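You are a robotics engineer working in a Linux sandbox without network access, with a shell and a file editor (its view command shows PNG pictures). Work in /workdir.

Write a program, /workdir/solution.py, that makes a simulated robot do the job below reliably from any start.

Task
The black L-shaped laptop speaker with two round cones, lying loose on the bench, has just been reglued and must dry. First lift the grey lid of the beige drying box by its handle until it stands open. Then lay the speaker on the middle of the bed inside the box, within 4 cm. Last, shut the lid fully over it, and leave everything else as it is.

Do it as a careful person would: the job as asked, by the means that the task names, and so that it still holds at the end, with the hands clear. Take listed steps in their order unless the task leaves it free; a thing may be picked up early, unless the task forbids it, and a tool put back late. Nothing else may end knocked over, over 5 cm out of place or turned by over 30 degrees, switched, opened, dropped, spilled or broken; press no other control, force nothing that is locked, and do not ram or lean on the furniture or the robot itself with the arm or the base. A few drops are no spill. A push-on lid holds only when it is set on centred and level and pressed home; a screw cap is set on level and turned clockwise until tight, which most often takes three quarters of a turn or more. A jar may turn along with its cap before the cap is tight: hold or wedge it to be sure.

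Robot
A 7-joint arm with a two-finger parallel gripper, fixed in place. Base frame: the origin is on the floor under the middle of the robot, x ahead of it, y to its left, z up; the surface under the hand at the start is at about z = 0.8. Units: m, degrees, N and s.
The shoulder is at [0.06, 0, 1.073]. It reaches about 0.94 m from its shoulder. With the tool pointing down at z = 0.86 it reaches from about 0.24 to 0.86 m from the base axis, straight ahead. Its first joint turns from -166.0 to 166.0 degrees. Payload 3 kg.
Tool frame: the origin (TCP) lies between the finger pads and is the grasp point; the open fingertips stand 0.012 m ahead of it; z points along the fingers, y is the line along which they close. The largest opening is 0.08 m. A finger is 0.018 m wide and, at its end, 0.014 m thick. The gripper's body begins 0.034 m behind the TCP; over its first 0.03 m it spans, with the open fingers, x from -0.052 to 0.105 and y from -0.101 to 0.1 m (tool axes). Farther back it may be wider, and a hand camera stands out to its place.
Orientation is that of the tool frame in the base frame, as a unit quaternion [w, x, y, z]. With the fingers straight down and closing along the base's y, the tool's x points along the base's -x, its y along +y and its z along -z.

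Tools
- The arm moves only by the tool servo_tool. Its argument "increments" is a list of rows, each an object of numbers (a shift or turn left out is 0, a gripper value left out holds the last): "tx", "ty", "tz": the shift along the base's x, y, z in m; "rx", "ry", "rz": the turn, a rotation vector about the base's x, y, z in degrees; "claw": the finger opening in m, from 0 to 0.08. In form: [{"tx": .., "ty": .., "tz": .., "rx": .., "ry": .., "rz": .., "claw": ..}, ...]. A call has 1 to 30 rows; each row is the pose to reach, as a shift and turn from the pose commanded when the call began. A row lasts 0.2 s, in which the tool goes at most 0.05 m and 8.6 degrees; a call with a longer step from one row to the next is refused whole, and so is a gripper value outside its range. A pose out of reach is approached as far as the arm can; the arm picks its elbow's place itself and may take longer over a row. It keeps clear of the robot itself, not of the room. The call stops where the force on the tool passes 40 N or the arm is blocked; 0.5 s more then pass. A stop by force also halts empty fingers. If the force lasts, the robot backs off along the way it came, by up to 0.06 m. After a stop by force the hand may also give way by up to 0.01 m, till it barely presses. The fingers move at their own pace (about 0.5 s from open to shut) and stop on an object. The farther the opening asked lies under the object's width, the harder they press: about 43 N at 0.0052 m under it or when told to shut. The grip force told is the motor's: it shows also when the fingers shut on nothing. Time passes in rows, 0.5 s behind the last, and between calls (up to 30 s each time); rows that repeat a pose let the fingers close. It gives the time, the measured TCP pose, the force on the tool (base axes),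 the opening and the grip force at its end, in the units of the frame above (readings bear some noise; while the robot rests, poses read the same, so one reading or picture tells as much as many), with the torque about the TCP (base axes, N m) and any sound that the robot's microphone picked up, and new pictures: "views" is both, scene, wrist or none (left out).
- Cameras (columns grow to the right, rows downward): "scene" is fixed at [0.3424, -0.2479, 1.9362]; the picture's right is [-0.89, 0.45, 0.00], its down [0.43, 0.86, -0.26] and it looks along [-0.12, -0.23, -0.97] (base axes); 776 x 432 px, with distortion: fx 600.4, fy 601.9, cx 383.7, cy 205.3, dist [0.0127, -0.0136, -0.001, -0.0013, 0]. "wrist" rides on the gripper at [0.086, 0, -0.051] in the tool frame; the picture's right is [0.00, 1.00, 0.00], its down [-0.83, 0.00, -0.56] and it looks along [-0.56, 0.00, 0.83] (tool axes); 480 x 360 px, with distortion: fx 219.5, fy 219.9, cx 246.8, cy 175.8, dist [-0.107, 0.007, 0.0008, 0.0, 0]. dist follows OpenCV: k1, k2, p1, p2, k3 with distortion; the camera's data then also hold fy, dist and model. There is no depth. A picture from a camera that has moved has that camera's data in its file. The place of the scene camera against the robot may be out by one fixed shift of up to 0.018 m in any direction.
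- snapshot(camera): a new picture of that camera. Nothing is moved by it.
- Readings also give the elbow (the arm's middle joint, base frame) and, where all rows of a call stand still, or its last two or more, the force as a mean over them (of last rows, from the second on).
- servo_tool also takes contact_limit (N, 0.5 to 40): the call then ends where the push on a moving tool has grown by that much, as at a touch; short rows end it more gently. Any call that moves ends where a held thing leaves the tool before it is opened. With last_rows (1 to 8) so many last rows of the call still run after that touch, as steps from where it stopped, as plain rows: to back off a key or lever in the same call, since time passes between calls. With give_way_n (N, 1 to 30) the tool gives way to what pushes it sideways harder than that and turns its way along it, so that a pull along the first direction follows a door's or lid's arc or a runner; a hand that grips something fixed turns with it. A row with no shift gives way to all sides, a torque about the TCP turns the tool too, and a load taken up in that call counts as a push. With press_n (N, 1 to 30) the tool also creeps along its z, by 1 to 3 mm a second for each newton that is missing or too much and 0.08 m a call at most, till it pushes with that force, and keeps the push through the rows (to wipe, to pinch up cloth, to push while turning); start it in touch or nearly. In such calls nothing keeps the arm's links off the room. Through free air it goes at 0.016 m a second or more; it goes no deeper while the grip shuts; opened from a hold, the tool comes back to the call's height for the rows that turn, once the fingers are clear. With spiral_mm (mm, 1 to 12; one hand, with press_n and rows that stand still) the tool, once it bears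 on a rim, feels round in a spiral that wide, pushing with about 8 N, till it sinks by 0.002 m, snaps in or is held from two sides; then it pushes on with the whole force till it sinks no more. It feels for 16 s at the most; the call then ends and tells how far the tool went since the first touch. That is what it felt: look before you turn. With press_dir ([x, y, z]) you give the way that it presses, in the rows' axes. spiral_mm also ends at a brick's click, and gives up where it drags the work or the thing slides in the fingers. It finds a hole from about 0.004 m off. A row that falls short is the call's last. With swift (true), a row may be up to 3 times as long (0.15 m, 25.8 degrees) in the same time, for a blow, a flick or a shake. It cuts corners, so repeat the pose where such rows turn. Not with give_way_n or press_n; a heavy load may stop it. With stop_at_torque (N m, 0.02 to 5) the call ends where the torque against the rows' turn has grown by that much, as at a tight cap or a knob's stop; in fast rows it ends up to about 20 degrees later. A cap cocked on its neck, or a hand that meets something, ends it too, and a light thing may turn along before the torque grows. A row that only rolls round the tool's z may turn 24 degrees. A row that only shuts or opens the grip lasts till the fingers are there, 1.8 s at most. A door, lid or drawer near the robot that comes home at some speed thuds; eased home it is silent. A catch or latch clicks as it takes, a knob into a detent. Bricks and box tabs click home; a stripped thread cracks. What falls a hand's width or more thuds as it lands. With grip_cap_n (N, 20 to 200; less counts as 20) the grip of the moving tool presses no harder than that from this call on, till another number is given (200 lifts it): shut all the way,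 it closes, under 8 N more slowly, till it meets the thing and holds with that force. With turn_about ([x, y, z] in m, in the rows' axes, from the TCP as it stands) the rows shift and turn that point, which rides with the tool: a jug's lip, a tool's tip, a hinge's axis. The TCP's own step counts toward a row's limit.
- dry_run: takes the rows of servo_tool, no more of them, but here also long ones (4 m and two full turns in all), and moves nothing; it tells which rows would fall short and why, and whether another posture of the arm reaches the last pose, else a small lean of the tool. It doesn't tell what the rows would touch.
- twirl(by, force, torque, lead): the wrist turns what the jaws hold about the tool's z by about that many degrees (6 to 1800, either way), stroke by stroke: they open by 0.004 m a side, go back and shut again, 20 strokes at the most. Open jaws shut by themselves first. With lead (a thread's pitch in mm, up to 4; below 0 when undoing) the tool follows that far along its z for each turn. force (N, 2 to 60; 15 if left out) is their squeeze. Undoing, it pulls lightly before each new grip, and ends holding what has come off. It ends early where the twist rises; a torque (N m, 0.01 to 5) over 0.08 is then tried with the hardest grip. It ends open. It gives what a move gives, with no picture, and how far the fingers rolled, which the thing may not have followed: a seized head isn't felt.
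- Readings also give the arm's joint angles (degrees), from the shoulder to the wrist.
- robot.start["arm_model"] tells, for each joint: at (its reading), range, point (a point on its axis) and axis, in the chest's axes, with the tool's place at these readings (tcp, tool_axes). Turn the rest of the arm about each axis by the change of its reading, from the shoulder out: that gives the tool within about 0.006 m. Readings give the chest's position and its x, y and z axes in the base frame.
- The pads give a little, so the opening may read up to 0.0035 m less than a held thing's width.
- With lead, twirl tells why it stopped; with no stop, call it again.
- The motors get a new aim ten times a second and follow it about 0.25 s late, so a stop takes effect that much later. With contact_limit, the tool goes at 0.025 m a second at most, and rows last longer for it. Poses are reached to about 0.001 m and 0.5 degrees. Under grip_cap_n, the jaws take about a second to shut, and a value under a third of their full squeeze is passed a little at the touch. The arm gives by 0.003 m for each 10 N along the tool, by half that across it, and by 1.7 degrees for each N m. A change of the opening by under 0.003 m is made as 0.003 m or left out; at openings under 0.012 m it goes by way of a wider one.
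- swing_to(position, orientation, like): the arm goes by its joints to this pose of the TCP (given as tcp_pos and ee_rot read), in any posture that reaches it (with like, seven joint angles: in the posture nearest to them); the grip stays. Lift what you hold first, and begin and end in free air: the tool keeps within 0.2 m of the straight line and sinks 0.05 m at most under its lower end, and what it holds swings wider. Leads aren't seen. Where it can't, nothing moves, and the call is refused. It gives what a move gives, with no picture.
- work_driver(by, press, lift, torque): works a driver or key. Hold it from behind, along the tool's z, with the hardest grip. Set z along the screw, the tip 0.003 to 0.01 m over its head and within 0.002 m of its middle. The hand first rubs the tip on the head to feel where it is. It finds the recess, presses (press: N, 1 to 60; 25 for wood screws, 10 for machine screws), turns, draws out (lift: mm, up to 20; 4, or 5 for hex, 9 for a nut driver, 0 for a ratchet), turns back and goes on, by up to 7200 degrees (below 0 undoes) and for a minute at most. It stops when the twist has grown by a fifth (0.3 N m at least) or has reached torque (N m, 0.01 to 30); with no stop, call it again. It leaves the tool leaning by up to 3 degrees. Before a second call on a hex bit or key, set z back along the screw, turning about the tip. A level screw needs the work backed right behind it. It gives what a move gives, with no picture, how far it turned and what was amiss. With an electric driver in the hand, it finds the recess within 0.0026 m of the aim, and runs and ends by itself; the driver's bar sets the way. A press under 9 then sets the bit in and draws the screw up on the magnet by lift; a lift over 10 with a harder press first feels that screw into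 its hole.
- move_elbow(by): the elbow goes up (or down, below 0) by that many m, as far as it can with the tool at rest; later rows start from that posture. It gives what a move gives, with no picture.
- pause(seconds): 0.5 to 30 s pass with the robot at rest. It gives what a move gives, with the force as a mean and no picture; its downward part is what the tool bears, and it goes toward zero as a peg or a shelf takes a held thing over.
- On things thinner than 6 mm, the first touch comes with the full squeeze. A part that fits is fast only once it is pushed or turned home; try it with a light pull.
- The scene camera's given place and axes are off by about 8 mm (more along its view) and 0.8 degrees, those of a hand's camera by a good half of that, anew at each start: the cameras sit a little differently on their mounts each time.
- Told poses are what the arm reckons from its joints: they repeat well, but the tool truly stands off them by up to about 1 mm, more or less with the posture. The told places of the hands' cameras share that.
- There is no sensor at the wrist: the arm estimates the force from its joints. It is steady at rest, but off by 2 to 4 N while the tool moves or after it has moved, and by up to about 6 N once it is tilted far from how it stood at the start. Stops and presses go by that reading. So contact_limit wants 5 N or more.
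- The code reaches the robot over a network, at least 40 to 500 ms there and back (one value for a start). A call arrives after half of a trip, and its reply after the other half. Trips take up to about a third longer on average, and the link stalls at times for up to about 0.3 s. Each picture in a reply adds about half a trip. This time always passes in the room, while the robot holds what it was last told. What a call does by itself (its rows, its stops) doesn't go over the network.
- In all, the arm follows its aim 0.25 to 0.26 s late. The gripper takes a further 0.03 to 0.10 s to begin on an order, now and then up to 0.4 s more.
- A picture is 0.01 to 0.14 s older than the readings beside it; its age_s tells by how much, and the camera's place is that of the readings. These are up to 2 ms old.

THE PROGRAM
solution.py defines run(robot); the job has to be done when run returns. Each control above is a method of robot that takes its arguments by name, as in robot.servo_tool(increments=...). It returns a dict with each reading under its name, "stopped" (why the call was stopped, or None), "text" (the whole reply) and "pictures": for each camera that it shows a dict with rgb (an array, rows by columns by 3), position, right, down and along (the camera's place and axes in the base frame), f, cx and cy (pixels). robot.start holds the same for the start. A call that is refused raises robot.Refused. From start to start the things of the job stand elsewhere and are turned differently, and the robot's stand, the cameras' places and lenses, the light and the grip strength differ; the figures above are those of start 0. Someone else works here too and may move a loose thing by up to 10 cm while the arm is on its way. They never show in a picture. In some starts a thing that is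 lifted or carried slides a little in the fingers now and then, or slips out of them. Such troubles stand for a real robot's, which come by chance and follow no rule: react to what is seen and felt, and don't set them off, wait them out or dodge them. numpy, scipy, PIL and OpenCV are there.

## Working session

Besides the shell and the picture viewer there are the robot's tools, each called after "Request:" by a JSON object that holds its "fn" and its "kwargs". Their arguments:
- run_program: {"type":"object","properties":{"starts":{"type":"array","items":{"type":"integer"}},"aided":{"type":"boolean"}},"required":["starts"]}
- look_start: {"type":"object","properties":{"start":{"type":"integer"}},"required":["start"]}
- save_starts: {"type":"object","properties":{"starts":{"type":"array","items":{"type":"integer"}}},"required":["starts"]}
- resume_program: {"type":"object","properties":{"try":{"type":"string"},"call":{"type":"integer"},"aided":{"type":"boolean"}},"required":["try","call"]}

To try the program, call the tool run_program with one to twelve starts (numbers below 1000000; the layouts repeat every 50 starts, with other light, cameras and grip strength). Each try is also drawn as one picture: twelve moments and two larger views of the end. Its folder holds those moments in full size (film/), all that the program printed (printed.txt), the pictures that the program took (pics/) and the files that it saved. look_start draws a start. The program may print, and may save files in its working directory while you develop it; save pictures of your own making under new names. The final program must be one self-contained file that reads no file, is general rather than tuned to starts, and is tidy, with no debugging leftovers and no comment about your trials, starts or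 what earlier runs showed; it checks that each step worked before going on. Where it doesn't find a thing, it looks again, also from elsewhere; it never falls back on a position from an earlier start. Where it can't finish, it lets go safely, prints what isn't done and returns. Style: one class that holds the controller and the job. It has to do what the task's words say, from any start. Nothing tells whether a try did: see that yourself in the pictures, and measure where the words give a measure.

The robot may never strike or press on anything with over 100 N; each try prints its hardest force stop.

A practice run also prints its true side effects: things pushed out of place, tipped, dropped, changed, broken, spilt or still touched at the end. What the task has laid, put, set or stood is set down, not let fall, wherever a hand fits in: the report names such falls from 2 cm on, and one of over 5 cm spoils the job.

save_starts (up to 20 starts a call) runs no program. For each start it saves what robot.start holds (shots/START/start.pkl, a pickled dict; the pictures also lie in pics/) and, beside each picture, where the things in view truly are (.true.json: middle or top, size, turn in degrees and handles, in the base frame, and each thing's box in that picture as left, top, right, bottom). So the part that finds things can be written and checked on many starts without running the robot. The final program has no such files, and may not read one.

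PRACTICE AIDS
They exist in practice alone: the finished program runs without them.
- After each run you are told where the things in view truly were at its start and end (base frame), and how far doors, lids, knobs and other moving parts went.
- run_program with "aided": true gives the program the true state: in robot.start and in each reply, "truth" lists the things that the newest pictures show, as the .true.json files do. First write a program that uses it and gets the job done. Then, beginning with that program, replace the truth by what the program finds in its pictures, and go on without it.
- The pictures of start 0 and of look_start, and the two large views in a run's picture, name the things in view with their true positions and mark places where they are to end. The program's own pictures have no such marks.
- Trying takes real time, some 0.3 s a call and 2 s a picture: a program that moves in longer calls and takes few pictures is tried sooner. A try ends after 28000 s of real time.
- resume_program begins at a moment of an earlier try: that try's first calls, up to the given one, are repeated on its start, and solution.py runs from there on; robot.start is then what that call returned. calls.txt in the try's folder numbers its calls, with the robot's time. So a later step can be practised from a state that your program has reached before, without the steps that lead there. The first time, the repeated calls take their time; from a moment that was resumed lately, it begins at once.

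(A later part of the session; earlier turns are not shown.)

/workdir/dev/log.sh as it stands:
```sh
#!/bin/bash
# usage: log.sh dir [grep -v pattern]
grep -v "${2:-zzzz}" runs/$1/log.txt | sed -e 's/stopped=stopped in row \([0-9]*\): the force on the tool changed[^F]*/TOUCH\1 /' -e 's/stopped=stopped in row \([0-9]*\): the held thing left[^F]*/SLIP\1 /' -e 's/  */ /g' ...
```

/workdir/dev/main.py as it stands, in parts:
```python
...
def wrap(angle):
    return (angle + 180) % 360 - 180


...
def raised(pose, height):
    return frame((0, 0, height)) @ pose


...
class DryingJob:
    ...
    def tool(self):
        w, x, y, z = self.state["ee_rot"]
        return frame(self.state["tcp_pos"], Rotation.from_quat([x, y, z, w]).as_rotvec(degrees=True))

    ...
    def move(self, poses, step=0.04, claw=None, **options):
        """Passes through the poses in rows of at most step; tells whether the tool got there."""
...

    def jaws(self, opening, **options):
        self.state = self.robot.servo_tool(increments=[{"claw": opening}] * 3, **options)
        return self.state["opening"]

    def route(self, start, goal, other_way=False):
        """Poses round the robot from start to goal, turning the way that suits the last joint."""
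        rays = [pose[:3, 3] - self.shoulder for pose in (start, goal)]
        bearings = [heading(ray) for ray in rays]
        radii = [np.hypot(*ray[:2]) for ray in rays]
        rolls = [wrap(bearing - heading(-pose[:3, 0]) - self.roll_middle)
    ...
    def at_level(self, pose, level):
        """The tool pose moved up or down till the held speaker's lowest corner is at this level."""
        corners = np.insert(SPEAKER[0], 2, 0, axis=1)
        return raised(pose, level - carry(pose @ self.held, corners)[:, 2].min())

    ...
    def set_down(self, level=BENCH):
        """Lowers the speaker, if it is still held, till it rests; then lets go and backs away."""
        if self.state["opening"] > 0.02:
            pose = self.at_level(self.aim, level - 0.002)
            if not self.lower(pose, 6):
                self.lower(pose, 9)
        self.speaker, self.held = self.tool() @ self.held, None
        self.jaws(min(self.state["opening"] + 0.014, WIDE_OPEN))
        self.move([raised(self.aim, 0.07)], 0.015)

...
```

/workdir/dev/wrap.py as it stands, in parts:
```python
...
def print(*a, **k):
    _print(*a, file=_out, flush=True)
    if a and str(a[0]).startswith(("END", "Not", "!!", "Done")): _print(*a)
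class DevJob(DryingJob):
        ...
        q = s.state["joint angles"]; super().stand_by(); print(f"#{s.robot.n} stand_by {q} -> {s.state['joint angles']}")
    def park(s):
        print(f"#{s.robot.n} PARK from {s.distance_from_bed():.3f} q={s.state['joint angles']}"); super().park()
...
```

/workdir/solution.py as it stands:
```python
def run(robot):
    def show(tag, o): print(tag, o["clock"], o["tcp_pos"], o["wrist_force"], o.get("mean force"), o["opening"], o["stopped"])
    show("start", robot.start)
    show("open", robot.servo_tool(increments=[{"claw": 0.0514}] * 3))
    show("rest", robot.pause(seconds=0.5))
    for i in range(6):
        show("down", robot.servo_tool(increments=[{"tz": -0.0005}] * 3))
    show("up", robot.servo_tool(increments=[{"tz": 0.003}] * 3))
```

```bash
cd /workdir && cp dev/main.py dev/main_v3.py && python - <<'EOF'
p='dev/main.py'; s=open(p).read()
old='''    def jaws(self, opening, **options):
        self.state = self.robot.servo_tool(increments=[{"claw": opening}] * 3, **options)
        return self.state["opening"]
'''
new='''    def jaws(self, opening, **options):
        """Opens or shuts the fingers, over again if they are halted; gives the opening reached."""
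        for _ in range(3):
            self.state = self.robot.servo_tool(increments=[{"claw": opening}] * 3, **options)
            if not self.state["stopped"]:
                break
            self.aim = self.tool()
        return self.state["opening"]
'''
assert old in s; s=s.replace(old,new)
old='''        """Lowers the speaker, if it is still held, till it rests; then lets go and backs away."""
        if self.state["opening"] > 0.02:
            pose = self.at_level(self.aim, level - 0.002)
            if not self.lower(pose, 6):
                self.lower(pose, 9)
'''
new='''        """Lowers the speaker, if it is still held, till it rests; then eases off, lets go and backs away."""
        if self.state["opening"] > 0.02:
            pose = self.at_level(self.aim, level - 0.002)
            if not self.lower(pose, 6):
                self.lower(pose, 9)
            self.move([raised(self.tool(), 0.001)])
'''
assert old in s; s=s.replace(old,new)
open(p,'w').write(s)
p='dev/wrap.py'; s=open(p).read()
s=s.replace('''    def park(s):''','''    def jaws(s, opening, **k):
        a = s.state; r = super().jaws(opening, **k)
        if sys._getframe(1).f_code.co_name == "set_down": print(f"#{s.robot.n} RELEASE z {a['tcp_pos'][2]} F {a['wrist_force']} -> z {s.state['tcp_pos'][2]} F {s.state['wrist_force']}")
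        return r
    def lower(s, pose, force):
        r = super().lower(pose, force); print(f"#{s.robot.n} LOWER aim {pose[2,3]:.4f} z {s.state['tcp_pos'][2]} F {s.state['wrist_force']}"); return r
    def park(s):''')
open(p,'w').write(s)
EOF
cat dev/main.py dev/wrap.py > solution.py && python -m py_compile solution.py
```

```text
(no output)
```

Request:
{"fn": "run_program", "kwargs": {"starts": [203,66,311,327,434], "aided": true}}

```text
start 203: the program ran to its end; ended at 171 s after 108 calls; force stops 0; side effects: none; picture: runs/026_start203/film.png
truly, at the start (base frame, m): glue drying box lid middle [0.741, -0.5, 0.866], turned to -0.0 degrees (shut 0.0, open 100.0); left-channel speaker middle [0.306, -0.157, 0.805], turned 170.0 degrees; glue drying box bed top [0.742, -0.502, 0.836], turned -135.0 degrees; index card middle [0.711, -0.053, 0.801], turned -45.0 degrees
truly, at the end (base frame, m): glue drying box lid middle [0.741, -0.5, 0.866], turned to -0.0 degrees (shut 0.0, open 100.0); glue drying box bed top [0.742, -0.502, 0.836], turned -135.0 degrees; bottom cover middle [0.567, -0.283, 0.802], turned -133.0 degrees; fault note middle [0.658, -0.205, 0.802], turned -127.0 degrees; screw tray middle [0.315, -0.463, 0.804], turned -135.0 degrees; right-hand laptop fan middle [0.176, -0.347, 0.804], turned -135.0 degrees; right-hand fan wheel middle [0.177, -0.346, 0.804], turned to -0.0 degrees (shut 0.0, open 360.0); index card middle [0.711, -0.053, 0.801], turned -45.0 degrees; rubber stamp middle [0.764, -0.148, 0.833], turned -135.0 degrees; star driver middle [0.516, -0.58, 0.872], turned -135.0 degrees; battery link middle [0.308, -0.504, 0.804], turned -127.0 degrees; glue drying box power key middle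 [0.755, -0.369, 0.836], slid to -0.0 (shut 0.0, open 0.002); five point driver middle [0.491, -0.605, 0.872], turned -135.0 degrees
truly, parts that move: glue drying box lid turns from 0 (shut) to 100 (open) degrees: -0 at the start, -0 to 98.1 on the way, -0 at the end; right-hand fan wheel turns from 0 (shut) to 360 (open) degrees: -0 at the start, -0 to -0 on the way, -0 at the end; glue drying box power key slides from 0 (shut) to 2 (open) mm: -0 at the start, -0 to -0 on the way, -0 at the end; desk lamp switch slides from 0 (shut) to 2 (open) mm: -0 at the start, -0 to -0 on the way, -0 at the end
Done: the speaker lies 0.003 m from the middle of the bed, and the lid is shut.
END t 171.3 calls 108

start 66: the program ran to its end; ended at 158 s after 90 calls; force stops 0; side effects: none; picture: runs/026_start66/film.png
truly, at the start (base frame, m): glue drying box lid middle [0.878, 0.12, 0.866], turned to -0.0 degrees (shut 0.0, open 100.0); left-channel speaker middle [0.408, 0.181, 0.805], turned 85.0 degrees; glue drying box bed top [0.88, 0.12, 0.836], turned -90.0 degrees; screw tray middle [0.55, -0.155, 0.804], turned -90.0 degrees; battery link middle [0.574, -0.189, 0.804], turned -82.0 degrees; right-hand fan wheel middle [0.37, -0.17, 0.804], turned to -0.0 degrees (shut 0.0, open 360.0); right-hand laptop fan middle [0.37, -0.171, 0.804], turned -90.0 degrees; port board middle [0.682, -0.292, 0.817], turned -90.0 degrees; flat driver middle [0.776, -0.204, 0.872], turned -90.0 degrees; cross driver middle [0.776, -0.167, 0.872], turned -90.0 degrees; five point driver middle [0.775, -0.131, 0.872], turned -90.0 degrees; star driver middle [0.775, -0.095, 0.872], turned -90.0 degrees; laptop middle [0.613, -0.45, 0.813], turned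 -90.0 degrees; driver block middle [0.775, -0.15, 0.821], turned -90.0 degrees; laptop lid middle [0.611, -0.45, 0.802], turned to -0.0 degrees (shut 0.0, open 125.0); logic board middle [0.669, -0.474, 0.814], turned -90.0 degrees
truly, at the end (base frame, m): glue drying box lid middle [0.878, 0.12, 0.866], turned to -0.0 degrees (shut 0.0, open 100.0); glue drying box bed top [0.88, 0.12, 0.836], turned -90.0 degrees; bottom cover middle [0.601, 0.15, 0.802], turned -88.0 degrees; fault note middle [0.61, 0.27, 0.802], turned -82.0 degrees; screw tray middle [0.55, -0.155, 0.804], turned -90.0 degrees; right-hand laptop fan middle [0.37, -0.171, 0.804], turned -90.0 degrees; right-hand fan wheel middle [0.37, -0.17, 0.804], turned to -0.0 degrees (shut 0.0, open 360.0); index card middle [0.54, 0.415, 0.801], turned 0.0 degrees; rubber stamp middle [0.645, 0.385, 0.833], turned -90.0 degrees; star driver middle [0.775, -0.095, 0.872], turned -90.0 degrees; glue drying box power key middle [0.795, 0.223, 0.836], slid to -0.0 (shut 0.0, open 0.002); battery link middle [0.574, -0.189, 0.804], turned -82.0 degrees; five point driver middle [0.775, -0.131, 0.872], turned -90.0 degrees
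truly, parts that move: glue drying box lid turns from 0 (shut) to 100 (open) degrees: -0 at the start, -0 to 98.5 on the way, -0 at the end; right-hand fan wheel turns from 0 (shut) to 360 (open) degrees: -0 at the start, -0 to -0 on the way, -0 at the end; laptop lid turns from 0 (shut) to 125 (open) degrees: -0 at the start, -0 to -0 on the way, -0 at the end; glue drying box power key slides from 0 (shut) to 2 (open) mm: -0 at the start, -0 to -0 on the way, -0 at the end; desk lamp switch slides from 0 (shut) to 2 (open) mm: -0 at the start, -0 to -0 on the way, -0 at the end
Done: the speaker lies 0.002 m from the middle of the bed, and the lid is shut.
END t 157.6 calls 90

start 311: the program ran to its end; ended at 218 s after 126 calls; force stops 0; side effects: none; picture: runs/026_start311/film.png
truly, at the start (base frame, m): glue drying box lid middle [0.878, 0.12, 0.866], turned to -0.0 degrees (shut 0.0, open 100.0); left-channel speaker middle [0.345, 0.18, 0.805], turned -15.0 degrees; glue drying box bed top [0.88, 0.12, 0.836], turned -90.0 degrees; bottom cover middle [0.601, 0.15, 0.802], turned -88.0 degrees; right-hand laptop fan middle [0.37, -0.171, 0.804], turned -90.0 degrees; right-hand fan wheel middle [0.37, -0.17, 0.804], turned to -0.0 degrees (shut 0.0, open 360.0)
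truly, at the end (base frame, m): glue drying box lid middle [0.878, 0.12, 0.866], turned to -0.0 degrees (shut 0.0, open 100.0); glue drying box bed top [0.88, 0.12, 0.836], turned -90.0 degrees; bottom cover middle [0.601, 0.15, 0.802], turned -88.0 degrees; fault note middle [0.61, 0.27, 0.802], turned -82.0 degrees; screw tray middle [0.55, -0.155, 0.804], turned -90.0 degrees; right-hand laptop fan middle [0.37, -0.171, 0.804], turned -90.0 degrees; right-hand fan wheel middle [0.37, -0.17, 0.804], turned to -0.0 degrees (shut 0.0, open 360.0); index card middle [0.54, 0.415, 0.801], turned 0.0 degrees; rubber stamp middle [0.645, 0.385, 0.833], turned -90.0 degrees; star driver middle [0.775, -0.095, 0.872], turned -90.0 degrees; glue drying box power key middle [0.795, 0.223, 0.836], slid to -0.0 (shut 0.0, open 0.002); battery link middle [0.574, -0.189, 0.804], turned -82.0 degrees; five point driver middle [0.775, -0.131, 0.872], turned -90.0 degrees
truly, parts that move: glue drying box lid turns from 0 (shut) to 100 (open) degrees: -0 at the start, -0 to 98.2 on the way, -0 at the end; right-hand fan wheel turns from 0 (shut) to 360 (open) degrees: -0 at the start, -0 to -0 on the way, -0 at the end; glue drying box power key slides from 0 (shut) to 2 (open) mm: -0 at the start, -0 to -0 on the way, -0 at the end; desk lamp switch slides from 0 (shut) to 2 (open) mm: -0 at the start, -0 to -0 on the way, -0 at the end
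Done: the speaker lies 0.006 m from the middle of the bed, and the lid is shut.
END t 218.1 calls 126

start 327: the program ran to its end; ended at 191 s after 119 calls; force stops 0; side effects: none; picture: runs/026_start327/film.png
truly, at the start (base frame, m): glue drying box lid middle [0.705, -0.536, 0.866], turned to -0.0 degrees (shut 0.0, open 100.0); left-channel speaker middle [0.355, -0.096, 0.805], turned 74.0 degrees; glue drying box bed top [0.707, -0.537, 0.836], turned -135.0 degrees
truly, at the end (base frame, m): glue drying box lid middle [0.706, -0.536, 0.866], turned to -0.0 degrees (shut 0.0, open 100.0); glue drying box bed top [0.707, -0.537, 0.836], turned -135.0 degrees; bottom cover middle [0.531, -0.319, 0.802], turned -133.0 degrees; fault note middle [0.622, -0.241, 0.802], turned -127.0 degrees; screw tray middle [0.279, -0.499, 0.804], turned -135.0 degrees; right-hand laptop fan middle [0.141, -0.382, 0.804], turned -135.0 degrees; right-hand fan wheel middle [0.141, -0.382, 0.804], turned to -0.0 degrees (shut 0.0, open 360.0); index card middle [0.675, -0.088, 0.801], turned -45.0 degrees; rubber stamp middle [0.728, -0.184, 0.833], turned -135.0 degrees; star driver middle [0.481, -0.615, 0.872], turned -135.0 degrees; glue drying box power key middle [0.72, -0.404, 0.836], slid to -0.0 (shut 0.0, open 0.002); battery link middle [0.272, -0.54, 0.804], turned -127.0 degrees; five point driver middle [0.456, -0.64, 0.872], turned -135.0 degrees
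truly, parts that move: glue drying box lid turns from 0 (shut) to 100 (open) degrees: -0 at the start, -0 to 98 on the way, -0 at the end; right-hand fan wheel turns from 0 (shut) to 360 (open) degrees: -0 at the start, -0 to -0 on the way, -0 at the end; glue drying box power key slides from 0 (shut) to 2 (open) mm: -0 at the start, -0 to -0 on the way, -0 at the end; desk lamp switch slides from 0 (shut) to 2 (open) mm: -0 at the start, -0 to -0 on the way, -0 at the end
Done: the speaker lies 0.004 m from the middle of the bed, and the lid is shut.
END t 191.4 calls 119

start 434: the program ran to its end; ended at 243 s after 141 calls; force stops 0; side effects: none; picture: runs/026_start434/film.png
truly, at the start (base frame, m): glue drying box lid middle [0.706, -0.536, 0.866], turned to -0.0 degrees (shut 0.0, open 100.0); left-channel speaker middle [0.305, -0.094, 0.805], turned 3.0 degrees; glue drying box bed top [0.707, -0.537, 0.836], turned -135.0 degrees; right-hand laptop fan middle [0.141, -0.382, 0.804], turned -135.0 degrees; right-hand fan wheel middle [0.141, -0.382, 0.804], turned to -0.0 degrees (shut 0.0, open 360.0); screw tray middle [0.279, -0.498, 0.804], turned -135.0 degrees; bottom cover middle [0.532, -0.319, 0.802], turned -133.0 degrees; battery link middle [0.272, -0.539, 0.804], turned -127.0 degrees; star driver middle [0.481, -0.615, 0.872], turned -135.0 degrees
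truly, at the end (base frame, m): glue drying box lid middle [0.706, -0.536, 0.866], turned to -0.0 degrees (shut 0.0, open 100.0); glue drying box bed top [0.707, -0.537, 0.836], turned -135.0 degrees; bottom cover middle [0.532, -0.319, 0.802], turned -133.0 degrees; fault note middle [0.622, -0.24, 0.802], turned -127.0 degrees; screw tray middle [0.279, -0.498, 0.804], turned -135.0 degrees; right-hand laptop fan middle [0.141, -0.382, 0.804], turned -135.0 degrees; right-hand fan wheel middle [0.141, -0.382, 0.804], turned to -0.0 degrees (shut 0.0, open 360.0); index card middle [0.675, -0.088, 0.801], turned -45.0 degrees; rubber stamp middle [0.728, -0.184, 0.833], turned -135.0 degrees; star driver middle [0.481, -0.615, 0.872], turned -135.0 degrees; glue drying box power key middle [0.72, -0.404, 0.836], slid to -0.0 (shut 0.0, open 0.002); battery link middle [0.272, -0.539, 0.804], turned -127.0 degrees; five point driver middle [0.456, -0.64, 0.872], turned -135.0 degrees
truly, parts that move: glue drying box lid turns from 0 (shut) to 100 (open) degrees: -0 at the start, -0 to 98.5 on the way, -0 at the end; right-hand fan wheel turns from 0 (shut) to 360 (open) degrees: -0 at the start, -0 to -0 on the way, -0 at the end; glue drying box power key slides from 0 (shut) to 2 (open) mm: -0 at the start, -0 to -0 on the way, -0 at the end; desk lamp switch slides from 0 (shut) to 2 (open) mm: -0 at the start, -0 to -0 on the way, -0 at the end
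Done: the speaker lies 0.003 m from the middle of the bed, and the lid is shut.
END t 243.0 calls 141
```

```bash
cd /workdir && cp dev/main.py solution.py && for d in runs/026_*; do echo == $d; dev/log.sh $(basename $d) | grep -E "LOWER|RELEASE|SLIP|TOUCH|set_down|PARK|grip " | cut -c1-120; done
```

```text
== runs/026_start203
#40 grip 89.5 pitch -22
#44 LOWER aim 0.8167 z 0.8169 F [-0.3, 0.2, 1.9]
#47 PARK from 0.555 q=[-50.0, -6.7, 17.0, 165.7, -10.5, 41.7, -13.7]
#49 set_down (0.803,) open 0.0421 q=[-47.5, 29.4, 17.4, 114.4, -39.2, 50.4, -47.2]
#50 LOWER aim 0.8189 z 0.8185 F [-1.0, -1.0, 0.9]
#52 RELEASE z 0.8195 F [-0.9, -0.5, 1.2] -> z 0.8194 F [-0.9, -0.5, 1.5]
#58 grip -6.8 pitch 10
#62 LOWER aim 0.8163 z 0.8163 F [0.4, 0.0, 0.2]
#73 set_down (0.8360000000000001,) open 0.0374 q=[-40.9, 62.4, 12.8, 50.8, -17.0, 57.9, 22.0]
#74 LOWER aim 0.8482 z 0.8506 F [-0.9, -0.2, 3.3]
#76 RELEASE z 0.8507 F [-0.6, -0.2, 1.1] -> z 0.8506 F [-0.6, -0.1, 0.5]
== runs/026_start311
#40 grip -93.2 pitch -12
#44 LOWER aim 0.8160 z 0.8162 F [-1.1, -0.8, 2.8]
#47 PARK from 0.534 q=[-32.9, 9.7, 53.9, 151.3, -0.5, 32.2, 39.3]
#49 set_down (0.803,) open 0.0265 q=[-25.2, 24.0, 27.6, 128.8, 1.3, 29.0, 92.6]
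#50 LOWER aim 0.8184 z 0.8187 F [-1.2, -0.5, 3.0]
#52 RELEASE z 0.8196 F [-0.9, -0.7, 1.5] -> z 0.8196 F [-1.0, -0.7, 2.0]
#59 grip -6.8 pitch 6
#63 LOWER aim 0.8158 z 0.8159 F [0.6, -0.5, 1.1]
 #68 servo_tool t=125.0 SLIP4 F=[0.1, -1.7, 1.8] p=[0.6409, 0.1355, 0.8404] q=[-15.6, 30.1, 27.9, 120.4, -31.5, 29.5, 40
#68 set_down () open 0.0 q=[-15.6, 30.1, 27.9, 120.4, -31.5, 29.5, 40.4]
#69 RELEASE z 0.8404 F [0.1, -1.7, 1.8] -> z 0.8403 F [-1.1, -1.4, 1.2]
#75 grip -6.8 pitch 6
#79 LOWER aim 0.8162 z 0.816 F [-0.1, -1.3, 0.3]
#90 set_down (0.8360000000000001,) open 0.0372 q=[-1.6, 61.2, 21.8, 54.6, -24.7, 60.0, 24.5]
 #91 servo_tool t=158.3 TOUCH14 F=[0.0, -0.3, 2.6] p=[0.8621, 0.1344, 0.8513] q=[-1.0, 64.5, 20.7, 53.8, -24.8, 57.3, 24
#91 LOWER aim 0.8462 z 0.8513 F [0.0, -0.3, 2.6]
#92 LOWER aim 0.8462 z 0.8509 F [-1.1, -0.5, 8.4]
#94 RELEASE z 0.8509 F [-0.6, -0.2, 4.2] -> z 0.85 F [-0.9, 0.0, 2.3]
== runs/026_start327
#40 grip 173.2 pitch -12
#44 LOWER aim 0.8149 z 0.8151 F [1.2, 0.0, -0.2]
#47 PARK from 0.561 q=[-48.8, -0.9, 28.1, 159.6, 2.0, 33.8, -0.1]
#49 set_down (0.803,) open 0.0375 q=[-72.8, 24.5, 33.4, 133.2, -50.4, 19.7, -124.7]
#50 LOWER aim 0.8167 z 0.8168 F [0.5, -0.9, -0.7]
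#52 RELEASE z 0.818 F [0.1, -1.0, -0.5] -> z 0.818 F [0.1, -1.0, -0.1]
#58 grip -6.8 pitch 7
 #62 servo_tool t=110.3 TOUCH12 F=[1.0, 0.7, 0.4] p=[0.5049, -0.3088, 0.8256] q=[-148.8, -47.2, 118.3, 128.0, 68.7, 38.8
#62 LOWER aim 0.8148 z 0.8256 F [1.0, 0.7, 0.4]
#69 grip -6.8 pitch 7
#73 LOWER aim 0.8153 z 0.8155 F [0.9, 0.2, -0.3]
#84 set_down (0.8360000000000001,) open 0.0375 q=[-47.4, 64.2, 19.6, 48.3, -22.5, 62.6, 18.8]
 #85 servo_tool t=140.4 TOUCH14 F=[0.8, -0.2, -0.3] p=[0.7026, -0.5115, 0.8503] q=[-47.0, 67.6, 18.8, 47.6, -22.3, 59.6,
#85 LOWER aim 0.8462 z 0.8503 F [0.8, -0.2, -0.3]
#87 RELEASE z 0.8511 F [1.6, -0.2, -1.4] -> z 0.8511 F [1.5, -0.2, -1.0]
== runs/026_start434
#40 grip -93.2 pitch -12
#44 LOWER aim 0.8162 z 0.8161 F [-0.8, 0.5, 1.7]
#47 PARK from 0.598 q=[-78.5, -5.0, 66.6, 161.6, 4.7, 31.9, -17.4]
#49 set_down (0.803,) open 0.0268 q=[-74.8, 26.6, 27.9, 124.8, -0.4, 31.5, 88.9]
#50 LOWER aim 0.8173 z 0.8174 F [1.1, 0.0, 2.8]
#52 RELEASE z 0.8183 F [0.6, 0.5, 0.2] -> z 0.8184 F [0.6, 0.5, 0.5]
#59 grip -6.8 pitch 8
#63 LOWER aim 0.8156 z 0.8159 F [-0.4, 0.3, 0.8]
 #68 servo_tool t=126.8 SLIP6 F=[0.3, 0.7, 0.4] p=[0.5693, -0.3762, 0.8396] q=[-55.5, 32.4, 18.8, 114.5, -25.9, 27.7, 32
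#68 set_down () open 0.0 q=[-55.5, 32.4, 18.8, 114.5, -25.9, 27.7, 32.3]
#69 RELEASE z 0.8396 F [0.3, 0.7, 0.4] -> z 0.8397 F [-0.2, 0.4, 0.4]
#75 grip -6.8 pitch 8
#79 LOWER aim 0.8166 z 0.8164 F [-0.1, 0.7, 1.1]
 #84 servo_tool t=151.4 SLIP7 F=[-0.2, -0.1, 0.8] p=[0.5412, -0.3455, 0.84] q=[-52.8, 27.1, 16.4, 122.4, -21.3, 26.1, 29
#84 set_down () open 0.0 q=[-52.8, 27.1, 16.4, 122.4, -21.3, 26.1, 29.2]
#85 RELEASE z 0.84 F [-0.2, -0.1, 0.8] -> z 0.8403 F [-0.2, 0.8, 0.0]
#91 grip -6.8 pitch 8
#95 LOWER aim 0.8152 z 0.8153 F [0.6, 0.4, 0.7]
#106 set_down (0.8360000000000001,) open 0.0374 q=[-44.7, 61.4, 12.8, 52.0, -15.3, 59.2, 17.6]
#107 LOWER aim 0.8485 z 0.8497 F [0.0, -0.4, 2.7]
#109 RELEASE z 0.8502 F [-0.4, -0.2, 0.9] -> z 0.8505 F [-0.4, -0.2, 1.2]
== runs/026_start66
#40 grip -6.8 pitch 6
#44 LOWER aim 0.8142 z 0.8147 F [1.0, -2.1, 0.1]
#55 set_down (0.8360000000000001,) open 0.0373 q=[14.6, 57.3, -7.6, 58.8, 5.0, 55.9, 13.4]
#56 LOWER aim 0.8484 z 0.851 F [-0.2, 0.0, 2.2]
#58 RELEASE z 0.8511 F [0.2, -0.4, -0.3] -> z 0.8511 F [0.3, -0.1, -0.8]
```

```bash
cd /workdir && sed -i 's/self.move(\[raised(self.tool(), 0.001)\])/self.move([raised(self.tool(), 0.0015)])/' dev/main.py && diff dev/main_v3.py dev/main.py; cp dev/main.py solution.py && python -m py_compile solution.py && md5sum solution.py
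```

```text
219c219,224
<         self.state = self.robot.servo_tool(increments=[{"claw": opening}] * 3, **options)
---
>         """Opens or shuts the fingers, over again if they are halted; gives the opening reached."""
>         for _ in range(3):
>             self.state = self.robot.servo_tool(increments=[{"claw": opening}] * 3, **options)
>             if not self.state["stopped"]:
>                 break
>             self.aim = self.tool()
825c830
<         """Lowers the speaker, if it is still held, till it rests; then lets go and backs away."""
---
>         """Lowers the speaker, if it is still held, till it rests; then eases off, lets go and backs away."""
829a835
>             self.move([raised(self.tool(), 0.0015)])
342bd45fc4cc4e9608dd139af241767c  solution.py
```

Request:
{"fn": "run_program", "kwargs": {"starts": [501,507,513,519,525,531,537,610]}}

```text
start 501: the program ran to its end; ended at 173 s after 109 calls; force stops 0; side effects: none; picture: runs/027_start501/film.png
truly, at the start (base frame, m): glue drying box lid middle [0.878, 0.22, 0.866], turned to -0.0 degrees (shut 0.0, open 100.0); left-channel speaker middle [0.397, 0.115, 0.805], turned -110.0 degrees; glue drying box bed top [0.88, 0.22, 0.836], turned -90.0 degrees; right-hand fan wheel middle [0.37, -0.07, 0.804], turned to -0.0 degrees (shut 0.0, open 360.0); right-hand laptop fan middle [0.37, -0.071, 0.804], turned -90.0 degrees; screw tray middle [0.55, -0.055, 0.804], turned -90.0 degrees; battery link middle [0.574, -0.089, 0.804], turned -82.0 degrees
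truly, at the end (base frame, m): glue drying box lid middle [0.878, 0.22, 0.866], turned to -0.0 degrees (shut 0.0, open 100.0); glue drying box bed top [0.88, 0.22, 0.836], turned -90.0 degrees; bottom cover middle [0.601, 0.25, 0.802], turned -88.0 degrees; fault note middle [0.61, 0.37, 0.802], turned -82.0 degrees; screw tray middle [0.55, -0.055, 0.804], turned -90.0 degrees; right-hand laptop fan middle [0.37, -0.071, 0.804], turned -90.0 degrees; right-hand fan wheel middle [0.37, -0.07, 0.804], turned to -0.0 degrees (shut 0.0, open 360.0); index card middle [0.54, 0.515, 0.801], turned 0.0 degrees; rubber stamp middle [0.645, 0.485, 0.833], turned -90.0 degrees; star driver middle [0.775, 0.005, 0.872], turned -90.0 degrees; glue drying box power key middle [0.795, 0.323, 0.836], slid to -0.0 (shut 0.0, open 0.002); battery link middle [0.574, -0.089, 0.804], turned -82.0 degrees; five point driver middle [0.775, -0.031, 0.872], turned -90.0 degrees
truly, parts that move: glue drying box lid turns from 0 (shut) to 100 (open) degrees: -0 at the start, -0 to 98.3 on the way, -0 at the end; right-hand fan wheel turns from 0 (shut) to 360 (open) degrees: -0 at the start, -0 to -0 on the way, -0 at the end; glue drying box power key slides from 0 (shut) to 2 (open) mm: -0 at the start, -0 to -0 on the way, -0 at the end; desk lamp switch slides from 0 (shut) to 2 (open) mm: -0 at the start, -0 to -0 on the way, -0 at the end
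Done: the speaker lies 0.003 m from the middle of the bed, and the lid is shut.

start 507: the program ran to its end; ended at 199 s after 118 calls; force stops 0; side effects: none; picture: runs/027_start507/film.png
truly, at the start (base frame, m): glue drying box lid middle [0.847, -0.394, 0.866], turned to -0.0 degrees (shut 0.0, open 100.0); left-channel speaker middle [0.362, 0.015, 0.805], turned -141.0 degrees; glue drying box bed top [0.848, -0.396, 0.836], turned -135.0 degrees; bottom cover middle [0.673, -0.177, 0.802], turned -133.0 degrees; fault note middle [0.764, -0.099, 0.802], turned -127.0 degrees; screw tray middle [0.421, -0.357, 0.804], turned -135.0 degrees; star driver middle [0.623, -0.474, 0.872], turned -135.0 degrees
truly, at the end (base frame, m): glue drying box lid middle [0.847, -0.394, 0.866], turned to -0.0 degrees (shut 0.0, open 100.0); glue drying box bed top [0.848, -0.396, 0.836], turned -135.0 degrees; bottom cover middle [0.673, -0.177, 0.802], turned -133.0 degrees; fault note middle [0.764, -0.099, 0.802], turned -127.0 degrees; screw tray middle [0.421, -0.357, 0.804], turned -135.0 degrees; right-hand laptop fan middle [0.282, -0.241, 0.804], turned -135.0 degrees; right-hand fan wheel middle [0.283, -0.24, 0.804], turned to -0.0 degrees (shut 0.0, open 360.0); index card middle [0.817, 0.053, 0.801], turned -45.0 degrees; rubber stamp middle [0.87, -0.042, 0.833], turned -135.0 degrees; star driver middle [0.623, -0.474, 0.872], turned -135.0 degrees; glue drying box power key middle [0.861, -0.263, 0.836], slid to -0.0 (shut 0.0, open 0.002); battery link middle [0.414, -0.398, 0.804], turned -127.0 degrees; five point driver middle [0.597, -0.499, 0.872], turned -135.0 degrees
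truly, parts that move: glue drying box lid turns from 0 (shut) to 100 (open) degrees: -0 at the start, -0 to 96.6 on the way, -0 at the end; glue drying box power key slides from 0 (shut) to 2 (open) mm: -0 at the start, -0 to -0 on the way, -0 at the end; desk lamp switch slides from 0 (shut) to 2 (open) mm: -0 at the start, -0 to -0 on the way, -0 at the end; right-hand fan wheel turns from 0 (shut) to 360 (open) degrees: -0 at the start, -0 to -0 on the way, -0 at the end
Done: the speaker lies 0.002 m from the middle of the bed, and the lid is shut.

start 513: the program ran to its end; ended at 284 s after 154 calls; force stops 0; side effects: none; picture: runs/027_start513/film.png
truly, at the start (base frame, m): glue drying box lid middle [0.776, -0.465, 0.866], turned to -0.0 degrees (shut 0.0, open 100.0); left-channel speaker middle [0.307, -0.114, 0.805], turned -169.0 degrees; glue drying box bed top [0.777, -0.466, 0.836], turned -135.0 degrees; right-hand fan wheel middle [0.212, -0.311, 0.804], turned to -0.0 degrees (shut 0.0, open 360.0); right-hand laptop fan middle [0.211, -0.312, 0.804], turned -135.0 degrees; screw tray middle [0.35, -0.428, 0.804], turned -135.0 degrees; battery link middle [0.343, -0.469, 0.804], turned -127.0 degrees; port board middle [0.346, -0.618, 0.817], turned -135.0 degrees; cross driver middle [0.502, -0.596, 0.872], turned -135.0 degrees; five point driver middle [0.526, -0.57, 0.872], turned -135.0 degrees; flat driver middle [0.475, -0.623, 0.872], turned -135.0 degrees; star driver middle [0.552, -0.544, 0.872], turned -135.0 degrees; laptop middle [0.186, -0.681, 0.813], turned -135.0 degrees; driver block middle [0.513, -0.583, 0.821], turned -135.0 degrees; laptop lid middle [0.185, -0.68, 0.802], turned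 to -0.0 degrees (shut 0.0, open 125.0)
truly, at the end (base frame, m): glue drying box lid middle [0.776, -0.465, 0.866], turned to -0.0 degrees (shut 0.0, open 100.0); glue drying box bed top [0.777, -0.466, 0.836], turned -135.0 degrees; bottom cover middle [0.602, -0.249, 0.802], turned -133.0 degrees; fault note middle [0.692, -0.17, 0.802], turned -127.0 degrees; screw tray middle [0.35, -0.428, 0.804], turned -135.0 degrees; right-hand laptop fan middle [0.211, -0.312, 0.804], turned -135.0 degrees; right-hand fan wheel middle [0.212, -0.311, 0.804], turned to -0.0 degrees (shut 0.0, open 360.0); index card middle [0.746, -0.018, 0.801], turned -45.0 degrees; rubber stamp middle [0.799, -0.113, 0.833], turned -135.0 degrees; star driver middle [0.552, -0.544, 0.872], turned -135.0 degrees; glue drying box power key middle [0.791, -0.334, 0.836], slid to -0.0 (shut 0.0, open 0.002); battery link middle [0.343, -0.469, 0.804], turned -127.0 degrees; five point driver middle [0.526, -0.57, 0.872], turned -135.0 degrees
truly, parts that move: glue drying box lid turns from 0 (shut) to 100 (open) degrees: -0 at the start, -0 to 98.3 on the way, -0 at the end; right-hand fan wheel turns from 0 (shut) to 360 (open) degrees: -0 at the start, -0 to -0 on the way, -0 at the end; laptop lid turns from 0 (shut) to 125 (open) degrees: -0 at the start, -0 to -0 on the way, -0 at the end; glue drying box power key slides from 0 (shut) to 2 (open) mm: -0 at the start, -0 to -0 on the way, -0 at the end; desk lamp switch slides from 0 (shut) to 2 (open) mm: -0 at the start, -0 to -0 on the way, -0 at the end
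Done: the speaker lies 0.002 m from the middle of the bed, and the lid is shut.

start 519: the program ran to its end; ended at 195 s after 124 calls; force stops 0; side effects: none; picture: runs/027_start519/film.png
truly, at the start (base frame, m): glue drying box lid middle [0.878, 0.12, 0.866], turned to -0.0 degrees (shut 0.0, open 100.0); left-channel speaker middle [0.38, 0.201, 0.805], turned -85.0 degrees; glue drying box bed top [0.88, 0.12, 0.836], turned -90.0 degrees
truly, at the end (base frame, m): glue drying box lid middle [0.878, 0.12, 0.866], turned to -0.0 degrees (shut 0.0, open 100.0); glue drying box bed top [0.88, 0.12, 0.836], turned -90.0 degrees; bottom cover middle [0.601, 0.15, 0.802], turned -88.0 degrees; fault note middle [0.61, 0.27, 0.802], turned -82.0 degrees; screw tray middle [0.55, -0.155, 0.804], turned -90.0 degrees; right-hand laptop fan middle [0.37, -0.171, 0.804], turned -90.0 degrees; right-hand fan wheel middle [0.37, -0.17, 0.804], turned to -0.0 degrees (shut 0.0, open 360.0); index card middle [0.54, 0.415, 0.801], turned 0.0 degrees; rubber stamp middle [0.645, 0.385, 0.833], turned -90.0 degrees; star driver middle [0.775, -0.095, 0.872], turned -90.0 degrees; glue drying box power key middle [0.795, 0.223, 0.836], slid to -0.0 (shut 0.0, open 0.002); battery link middle [0.574, -0.189, 0.804], turned -82.0 degrees; five point driver middle [0.775, -0.131, 0.872], turned -90.0 degrees
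truly, parts that move: glue drying box lid turns from 0 (shut) to 100 (open) degrees: -0 at the start, -0 to 98.4 on the way, -0 at the end; right-hand fan wheel turns from 0 (shut) to 360 (open) degrees: -0 at the start, -0 to -0 on the way, -0 at the end; glue drying box power key slides from 0 (shut) to 2 (open) mm: -0 at the start, -0 to -0 on the way, -0 at the end; desk lamp switch slides from 0 (shut) to 2 (open) mm: -0 at the start, -0 to -0 on the way, -0 at the end
Done: the speaker lies 0.003 m from the middle of the bed, and the lid is shut.

start 525: the program ran to its end; ended at 207 s after 127 calls; force stops 0; side effects: none; picture: runs/027_start525/film.png
truly, at the start (base frame, m): glue drying box lid middle [0.67, -0.571, 0.866], turned to -0.0 degrees (shut 0.0, open 100.0); left-channel speaker middle [0.238, -0.247, 0.805], turned 83.0 degrees; glue drying box bed top [0.672, -0.572, 0.836], turned -135.0 degrees; right-hand fan wheel middle [0.106, -0.417, 0.804], turned to -0.0 degrees (shut 0.0, open 360.0); right-hand laptop fan middle [0.105, -0.418, 0.804], turned -135.0 degrees
truly, at the end (base frame, m): glue drying box lid middle [0.67, -0.571, 0.866], turned to -0.0 degrees (shut 0.0, open 100.0); glue drying box bed top [0.671, -0.572, 0.836], turned -135.0 degrees; bottom cover middle [0.496, -0.354, 0.802], turned -133.0 degrees; fault note middle [0.587, -0.276, 0.802], turned -127.0 degrees; screw tray middle [0.244, -0.534, 0.804], turned -135.0 degrees; right-hand laptop fan middle [0.105, -0.418, 0.804], turned -135.0 degrees; right-hand fan wheel middle [0.106, -0.417, 0.804], turned to -0.0 degrees (shut 0.0, open 360.0); index card middle [0.64, -0.124, 0.801], turned -45.0 degrees; rubber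 stamp middle [0.693, -0.219, 0.833], turned -135.0 degrees; star driver middle [0.446, -0.65, 0.872], turned -135.0 degrees; glue drying box power key middle [0.685, -0.44, 0.836], slid to -0.0 (shut 0.0, open 0.002); battery link middle [0.237, -0.575, 0.804], turned -127.0 degrees; five point driver middle [0.42, -0.676, 0.872], turned -135.0 degrees
truly, parts that move: glue drying box lid turns from 0 (shut) to 100 (open) degrees: -0 at the start, -0 to 98.7 on the way, -0 at the end; right-hand fan wheel turns from 0 (shut) to 360 (open) degrees: -0 at the start, -0 to -0 on the way, -0 at the end; glue drying box power key slides from 0 (shut) to 2 (open) mm: -0 at the start, -0 to -0 on the way, -0 at the end; desk lamp switch slides from 0 (shut) to 2 (open) mm: -0 at the start, -0 to -0 on the way, -0 at the end
Done: the speaker lies 0.006 m from the middle of the bed, and the lid is shut.

start 531: the program ran to its end; ended at 200 s after 124 calls; force stops 0; side effects: none; picture: runs/027_start531/film.png
truly, at the start (base frame, m): glue drying box lid middle [0.706, -0.536, 0.866], turned to -0.0 degrees (shut 0.0, open 100.0); left-channel speaker middle [0.194, -0.248, 0.805], turned 143.0 degrees; glue drying box bed top [0.707, -0.537, 0.836], turned -135.0 degrees; index card middle [0.675, -0.088, 0.801], turned -45.0 degrees; fault note middle [0.622, -0.24, 0.802], turned -127.0 degrees
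truly, at the end (base frame, m): glue drying box lid middle [0.706, -0.536, 0.866], turned to -0.0 degrees (shut 0.0, open 100.0); glue drying box bed top [0.707, -0.537, 0.836], turned -135.0 degrees; bottom cover middle [0.532, -0.319, 0.802], turned -133.0 degrees; fault note middle [0.622, -0.24, 0.802], turned -127.0 degrees; screw tray middle [0.279, -0.498, 0.804], turned -135.0 degrees; right-hand laptop fan middle [0.141, -0.382, 0.804], turned -135.0 degrees; right-hand fan wheel middle [0.141, -0.382, 0.804], turned to -0.0 degrees (shut 0.0, open 360.0); index card middle [0.675, -0.088, 0.801], turned -45.0 degrees; rubber stamp middle [0.728, -0.184, 0.833], turned -135.0 degrees; star driver middle [0.481, -0.615, 0.872], turned -135.0 degrees; glue drying box power key middle [0.72, -0.404, 0.836], slid to -0.0 (shut 0.0, open 0.002); battery link middle [0.272, -0.539, 0.804], turned -127.0 degrees; five point driver middle [0.456, -0.64, 0.872], turned -135.0 degrees
truly, parts that move: glue drying box lid turns from 0 (shut) to 100 (open) degrees: -0 at the start, -0 to 98.7 on the way, -0 at the end; right-hand fan wheel turns from 0 (shut) to 360 (open) degrees: -0 at the start, -0 to -0 on the way, -0 at the end; glue drying box power key slides from 0 (shut) to 2 (open) mm: -0 at the start, -0 to -0 on the way, -0 at the end; desk lamp switch slides from 0 (shut) to 2 (open) mm: -0 at the start, -0 to -0 on the way, -0 at the end
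Done: the speaker lies 0.002 m from the middle of the bed, and the lid is shut.

start 537: the program ran to its end; ended at 182 s after 108 calls; force stops 0; side effects: none; picture: runs/027_start537/film.png
truly, at the start (base frame, m): glue drying box lid middle [0.878, 0.12, 0.866], turned to -0.0 degrees (shut 0.0, open 100.0); left-channel speaker middle [0.332, -0.064, 0.805], turned 16.0 degrees; glue drying box bed top [0.88, 0.12, 0.836], turned -90.0 degrees; bottom cover middle [0.601, 0.15, 0.802], turned -88.0 degrees
truly, at the end (base frame, m): glue drying box lid middle [0.878, 0.12, 0.866], turned to -0.0 degrees (shut 0.0, open 100.0); glue drying box bed top [0.88, 0.12, 0.836], turned -90.0 degrees; bottom cover middle [0.601, 0.15, 0.802], turned -88.0 degrees; fault note middle [0.61, 0.27, 0.802], turned -82.0 degrees; screw tray middle [0.55, -0.155, 0.804], turned -90.0 degrees; right-hand laptop fan middle [0.37, -0.171, 0.804], turned -90.0 degrees; right-hand fan wheel middle [0.37, -0.17, 0.804], turned to -0.0 degrees (shut 0.0, open 360.0); index card middle [0.54, 0.415, 0.801], turned 0.0 degrees; rubber stamp middle [0.645, 0.385, 0.833], turned -90.0 degrees; star driver middle [0.775, -0.095, 0.872], turned -90.0 degrees; glue drying box power key middle [0.795, 0.223, 0.836], slid to -0.0 (shut 0.0, open 0.002); battery link middle [0.574, -0.189, 0.804], turned -82.0 degrees; five point driver middle [0.775, -0.131, 0.872], turned -90.0 degrees
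truly, parts that move: glue drying box lid turns from 0 (shut) to 100 (open) degrees: -0 at the start, -0 to 98.6 on the way, -0 at the end; right-hand fan wheel turns from 0 (shut) to 360 (open) degrees: -0 at the start, -0 to -0 on the way, -0 at the end; glue drying box power key slides from 0 (shut) to 2 (open) mm: -0 at the start, -0 to -0 on the way, -0 at the end; desk lamp switch slides from 0 (shut) to 2 (open) mm: -0 at the start, -0 to -0 on the way, -0 at the end
Done: the speaker lies 0.004 m from the middle of the bed, and the lid is shut.

start 610: the program ran to its end; ended at 179 s after 110 calls; force stops 0; side effects: none; picture: runs/027_start610/film.png
truly, at the start (base frame, m): glue drying box lid middle [0.878, 0.02, 0.866], turned to -0.0 degrees (shut 0.0, open 100.0); left-channel speaker middle [0.271, -0.147, 0.805], turned -78.0 degrees; glue drying box bed top [0.88, 0.02, 0.836], turned -90.0 degrees; bottom cover middle [0.601, 0.05, 0.802], turned -88.0 degrees
truly, at the end (base frame, m): glue drying box lid middle [0.878, 0.02, 0.866], turned to -0.0 degrees (shut 0.0, open 100.0); glue drying box bed top [0.88, 0.02, 0.836], turned -90.0 degrees; bottom cover middle [0.601, 0.05, 0.802], turned -88.0 degrees; fault note middle [0.61, 0.17, 0.802], turned -82.0 degrees; screw tray middle [0.55, -0.255, 0.804], turned -90.0 degrees; right-hand laptop fan middle [0.37, -0.271, 0.804], turned -90.0 degrees; right-hand fan wheel middle [0.37, -0.27, 0.804], turned to -0.0 degrees (shut 0.0, open 360.0); index card middle [0.54, 0.315, 0.801], turned 0.0 degrees; rubber stamp middle [0.645, 0.285, 0.833], turned -90.0 degrees; star driver middle [0.775, -0.195, 0.872], turned -90.0 degrees; battery link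 middle [0.574, -0.289, 0.804], turned -82.0 degrees; five point driver middle [0.775, -0.231, 0.872], turned -90.0 degrees
truly, parts that move: glue drying box lid turns from 0 (shut) to 100 (open) degrees: -0 at the start, -0 to 97.7 on the way, -0 at the end; right-hand fan wheel turns from 0 (shut) to 360 (open) degrees: -0 at the start, -0 to -0 on the way, -0 at the end; glue drying box power key slides from 0 (shut) to 2 (open) mm: -0 at the start, -0 to -0 on the way, -0 at the end; desk lamp switch slides from 0 (shut) to 2 (open) mm: -0 at the start, -0 to -0 on the way, -0 at the end; laptop lid turns from 0 (shut) to 125 (open) degrees: -0 at the start, -0 to -0 on the way, -0 at the end
Done: the speaker lies 0.003 m from the middle of the bed, and the lid is shut.
```

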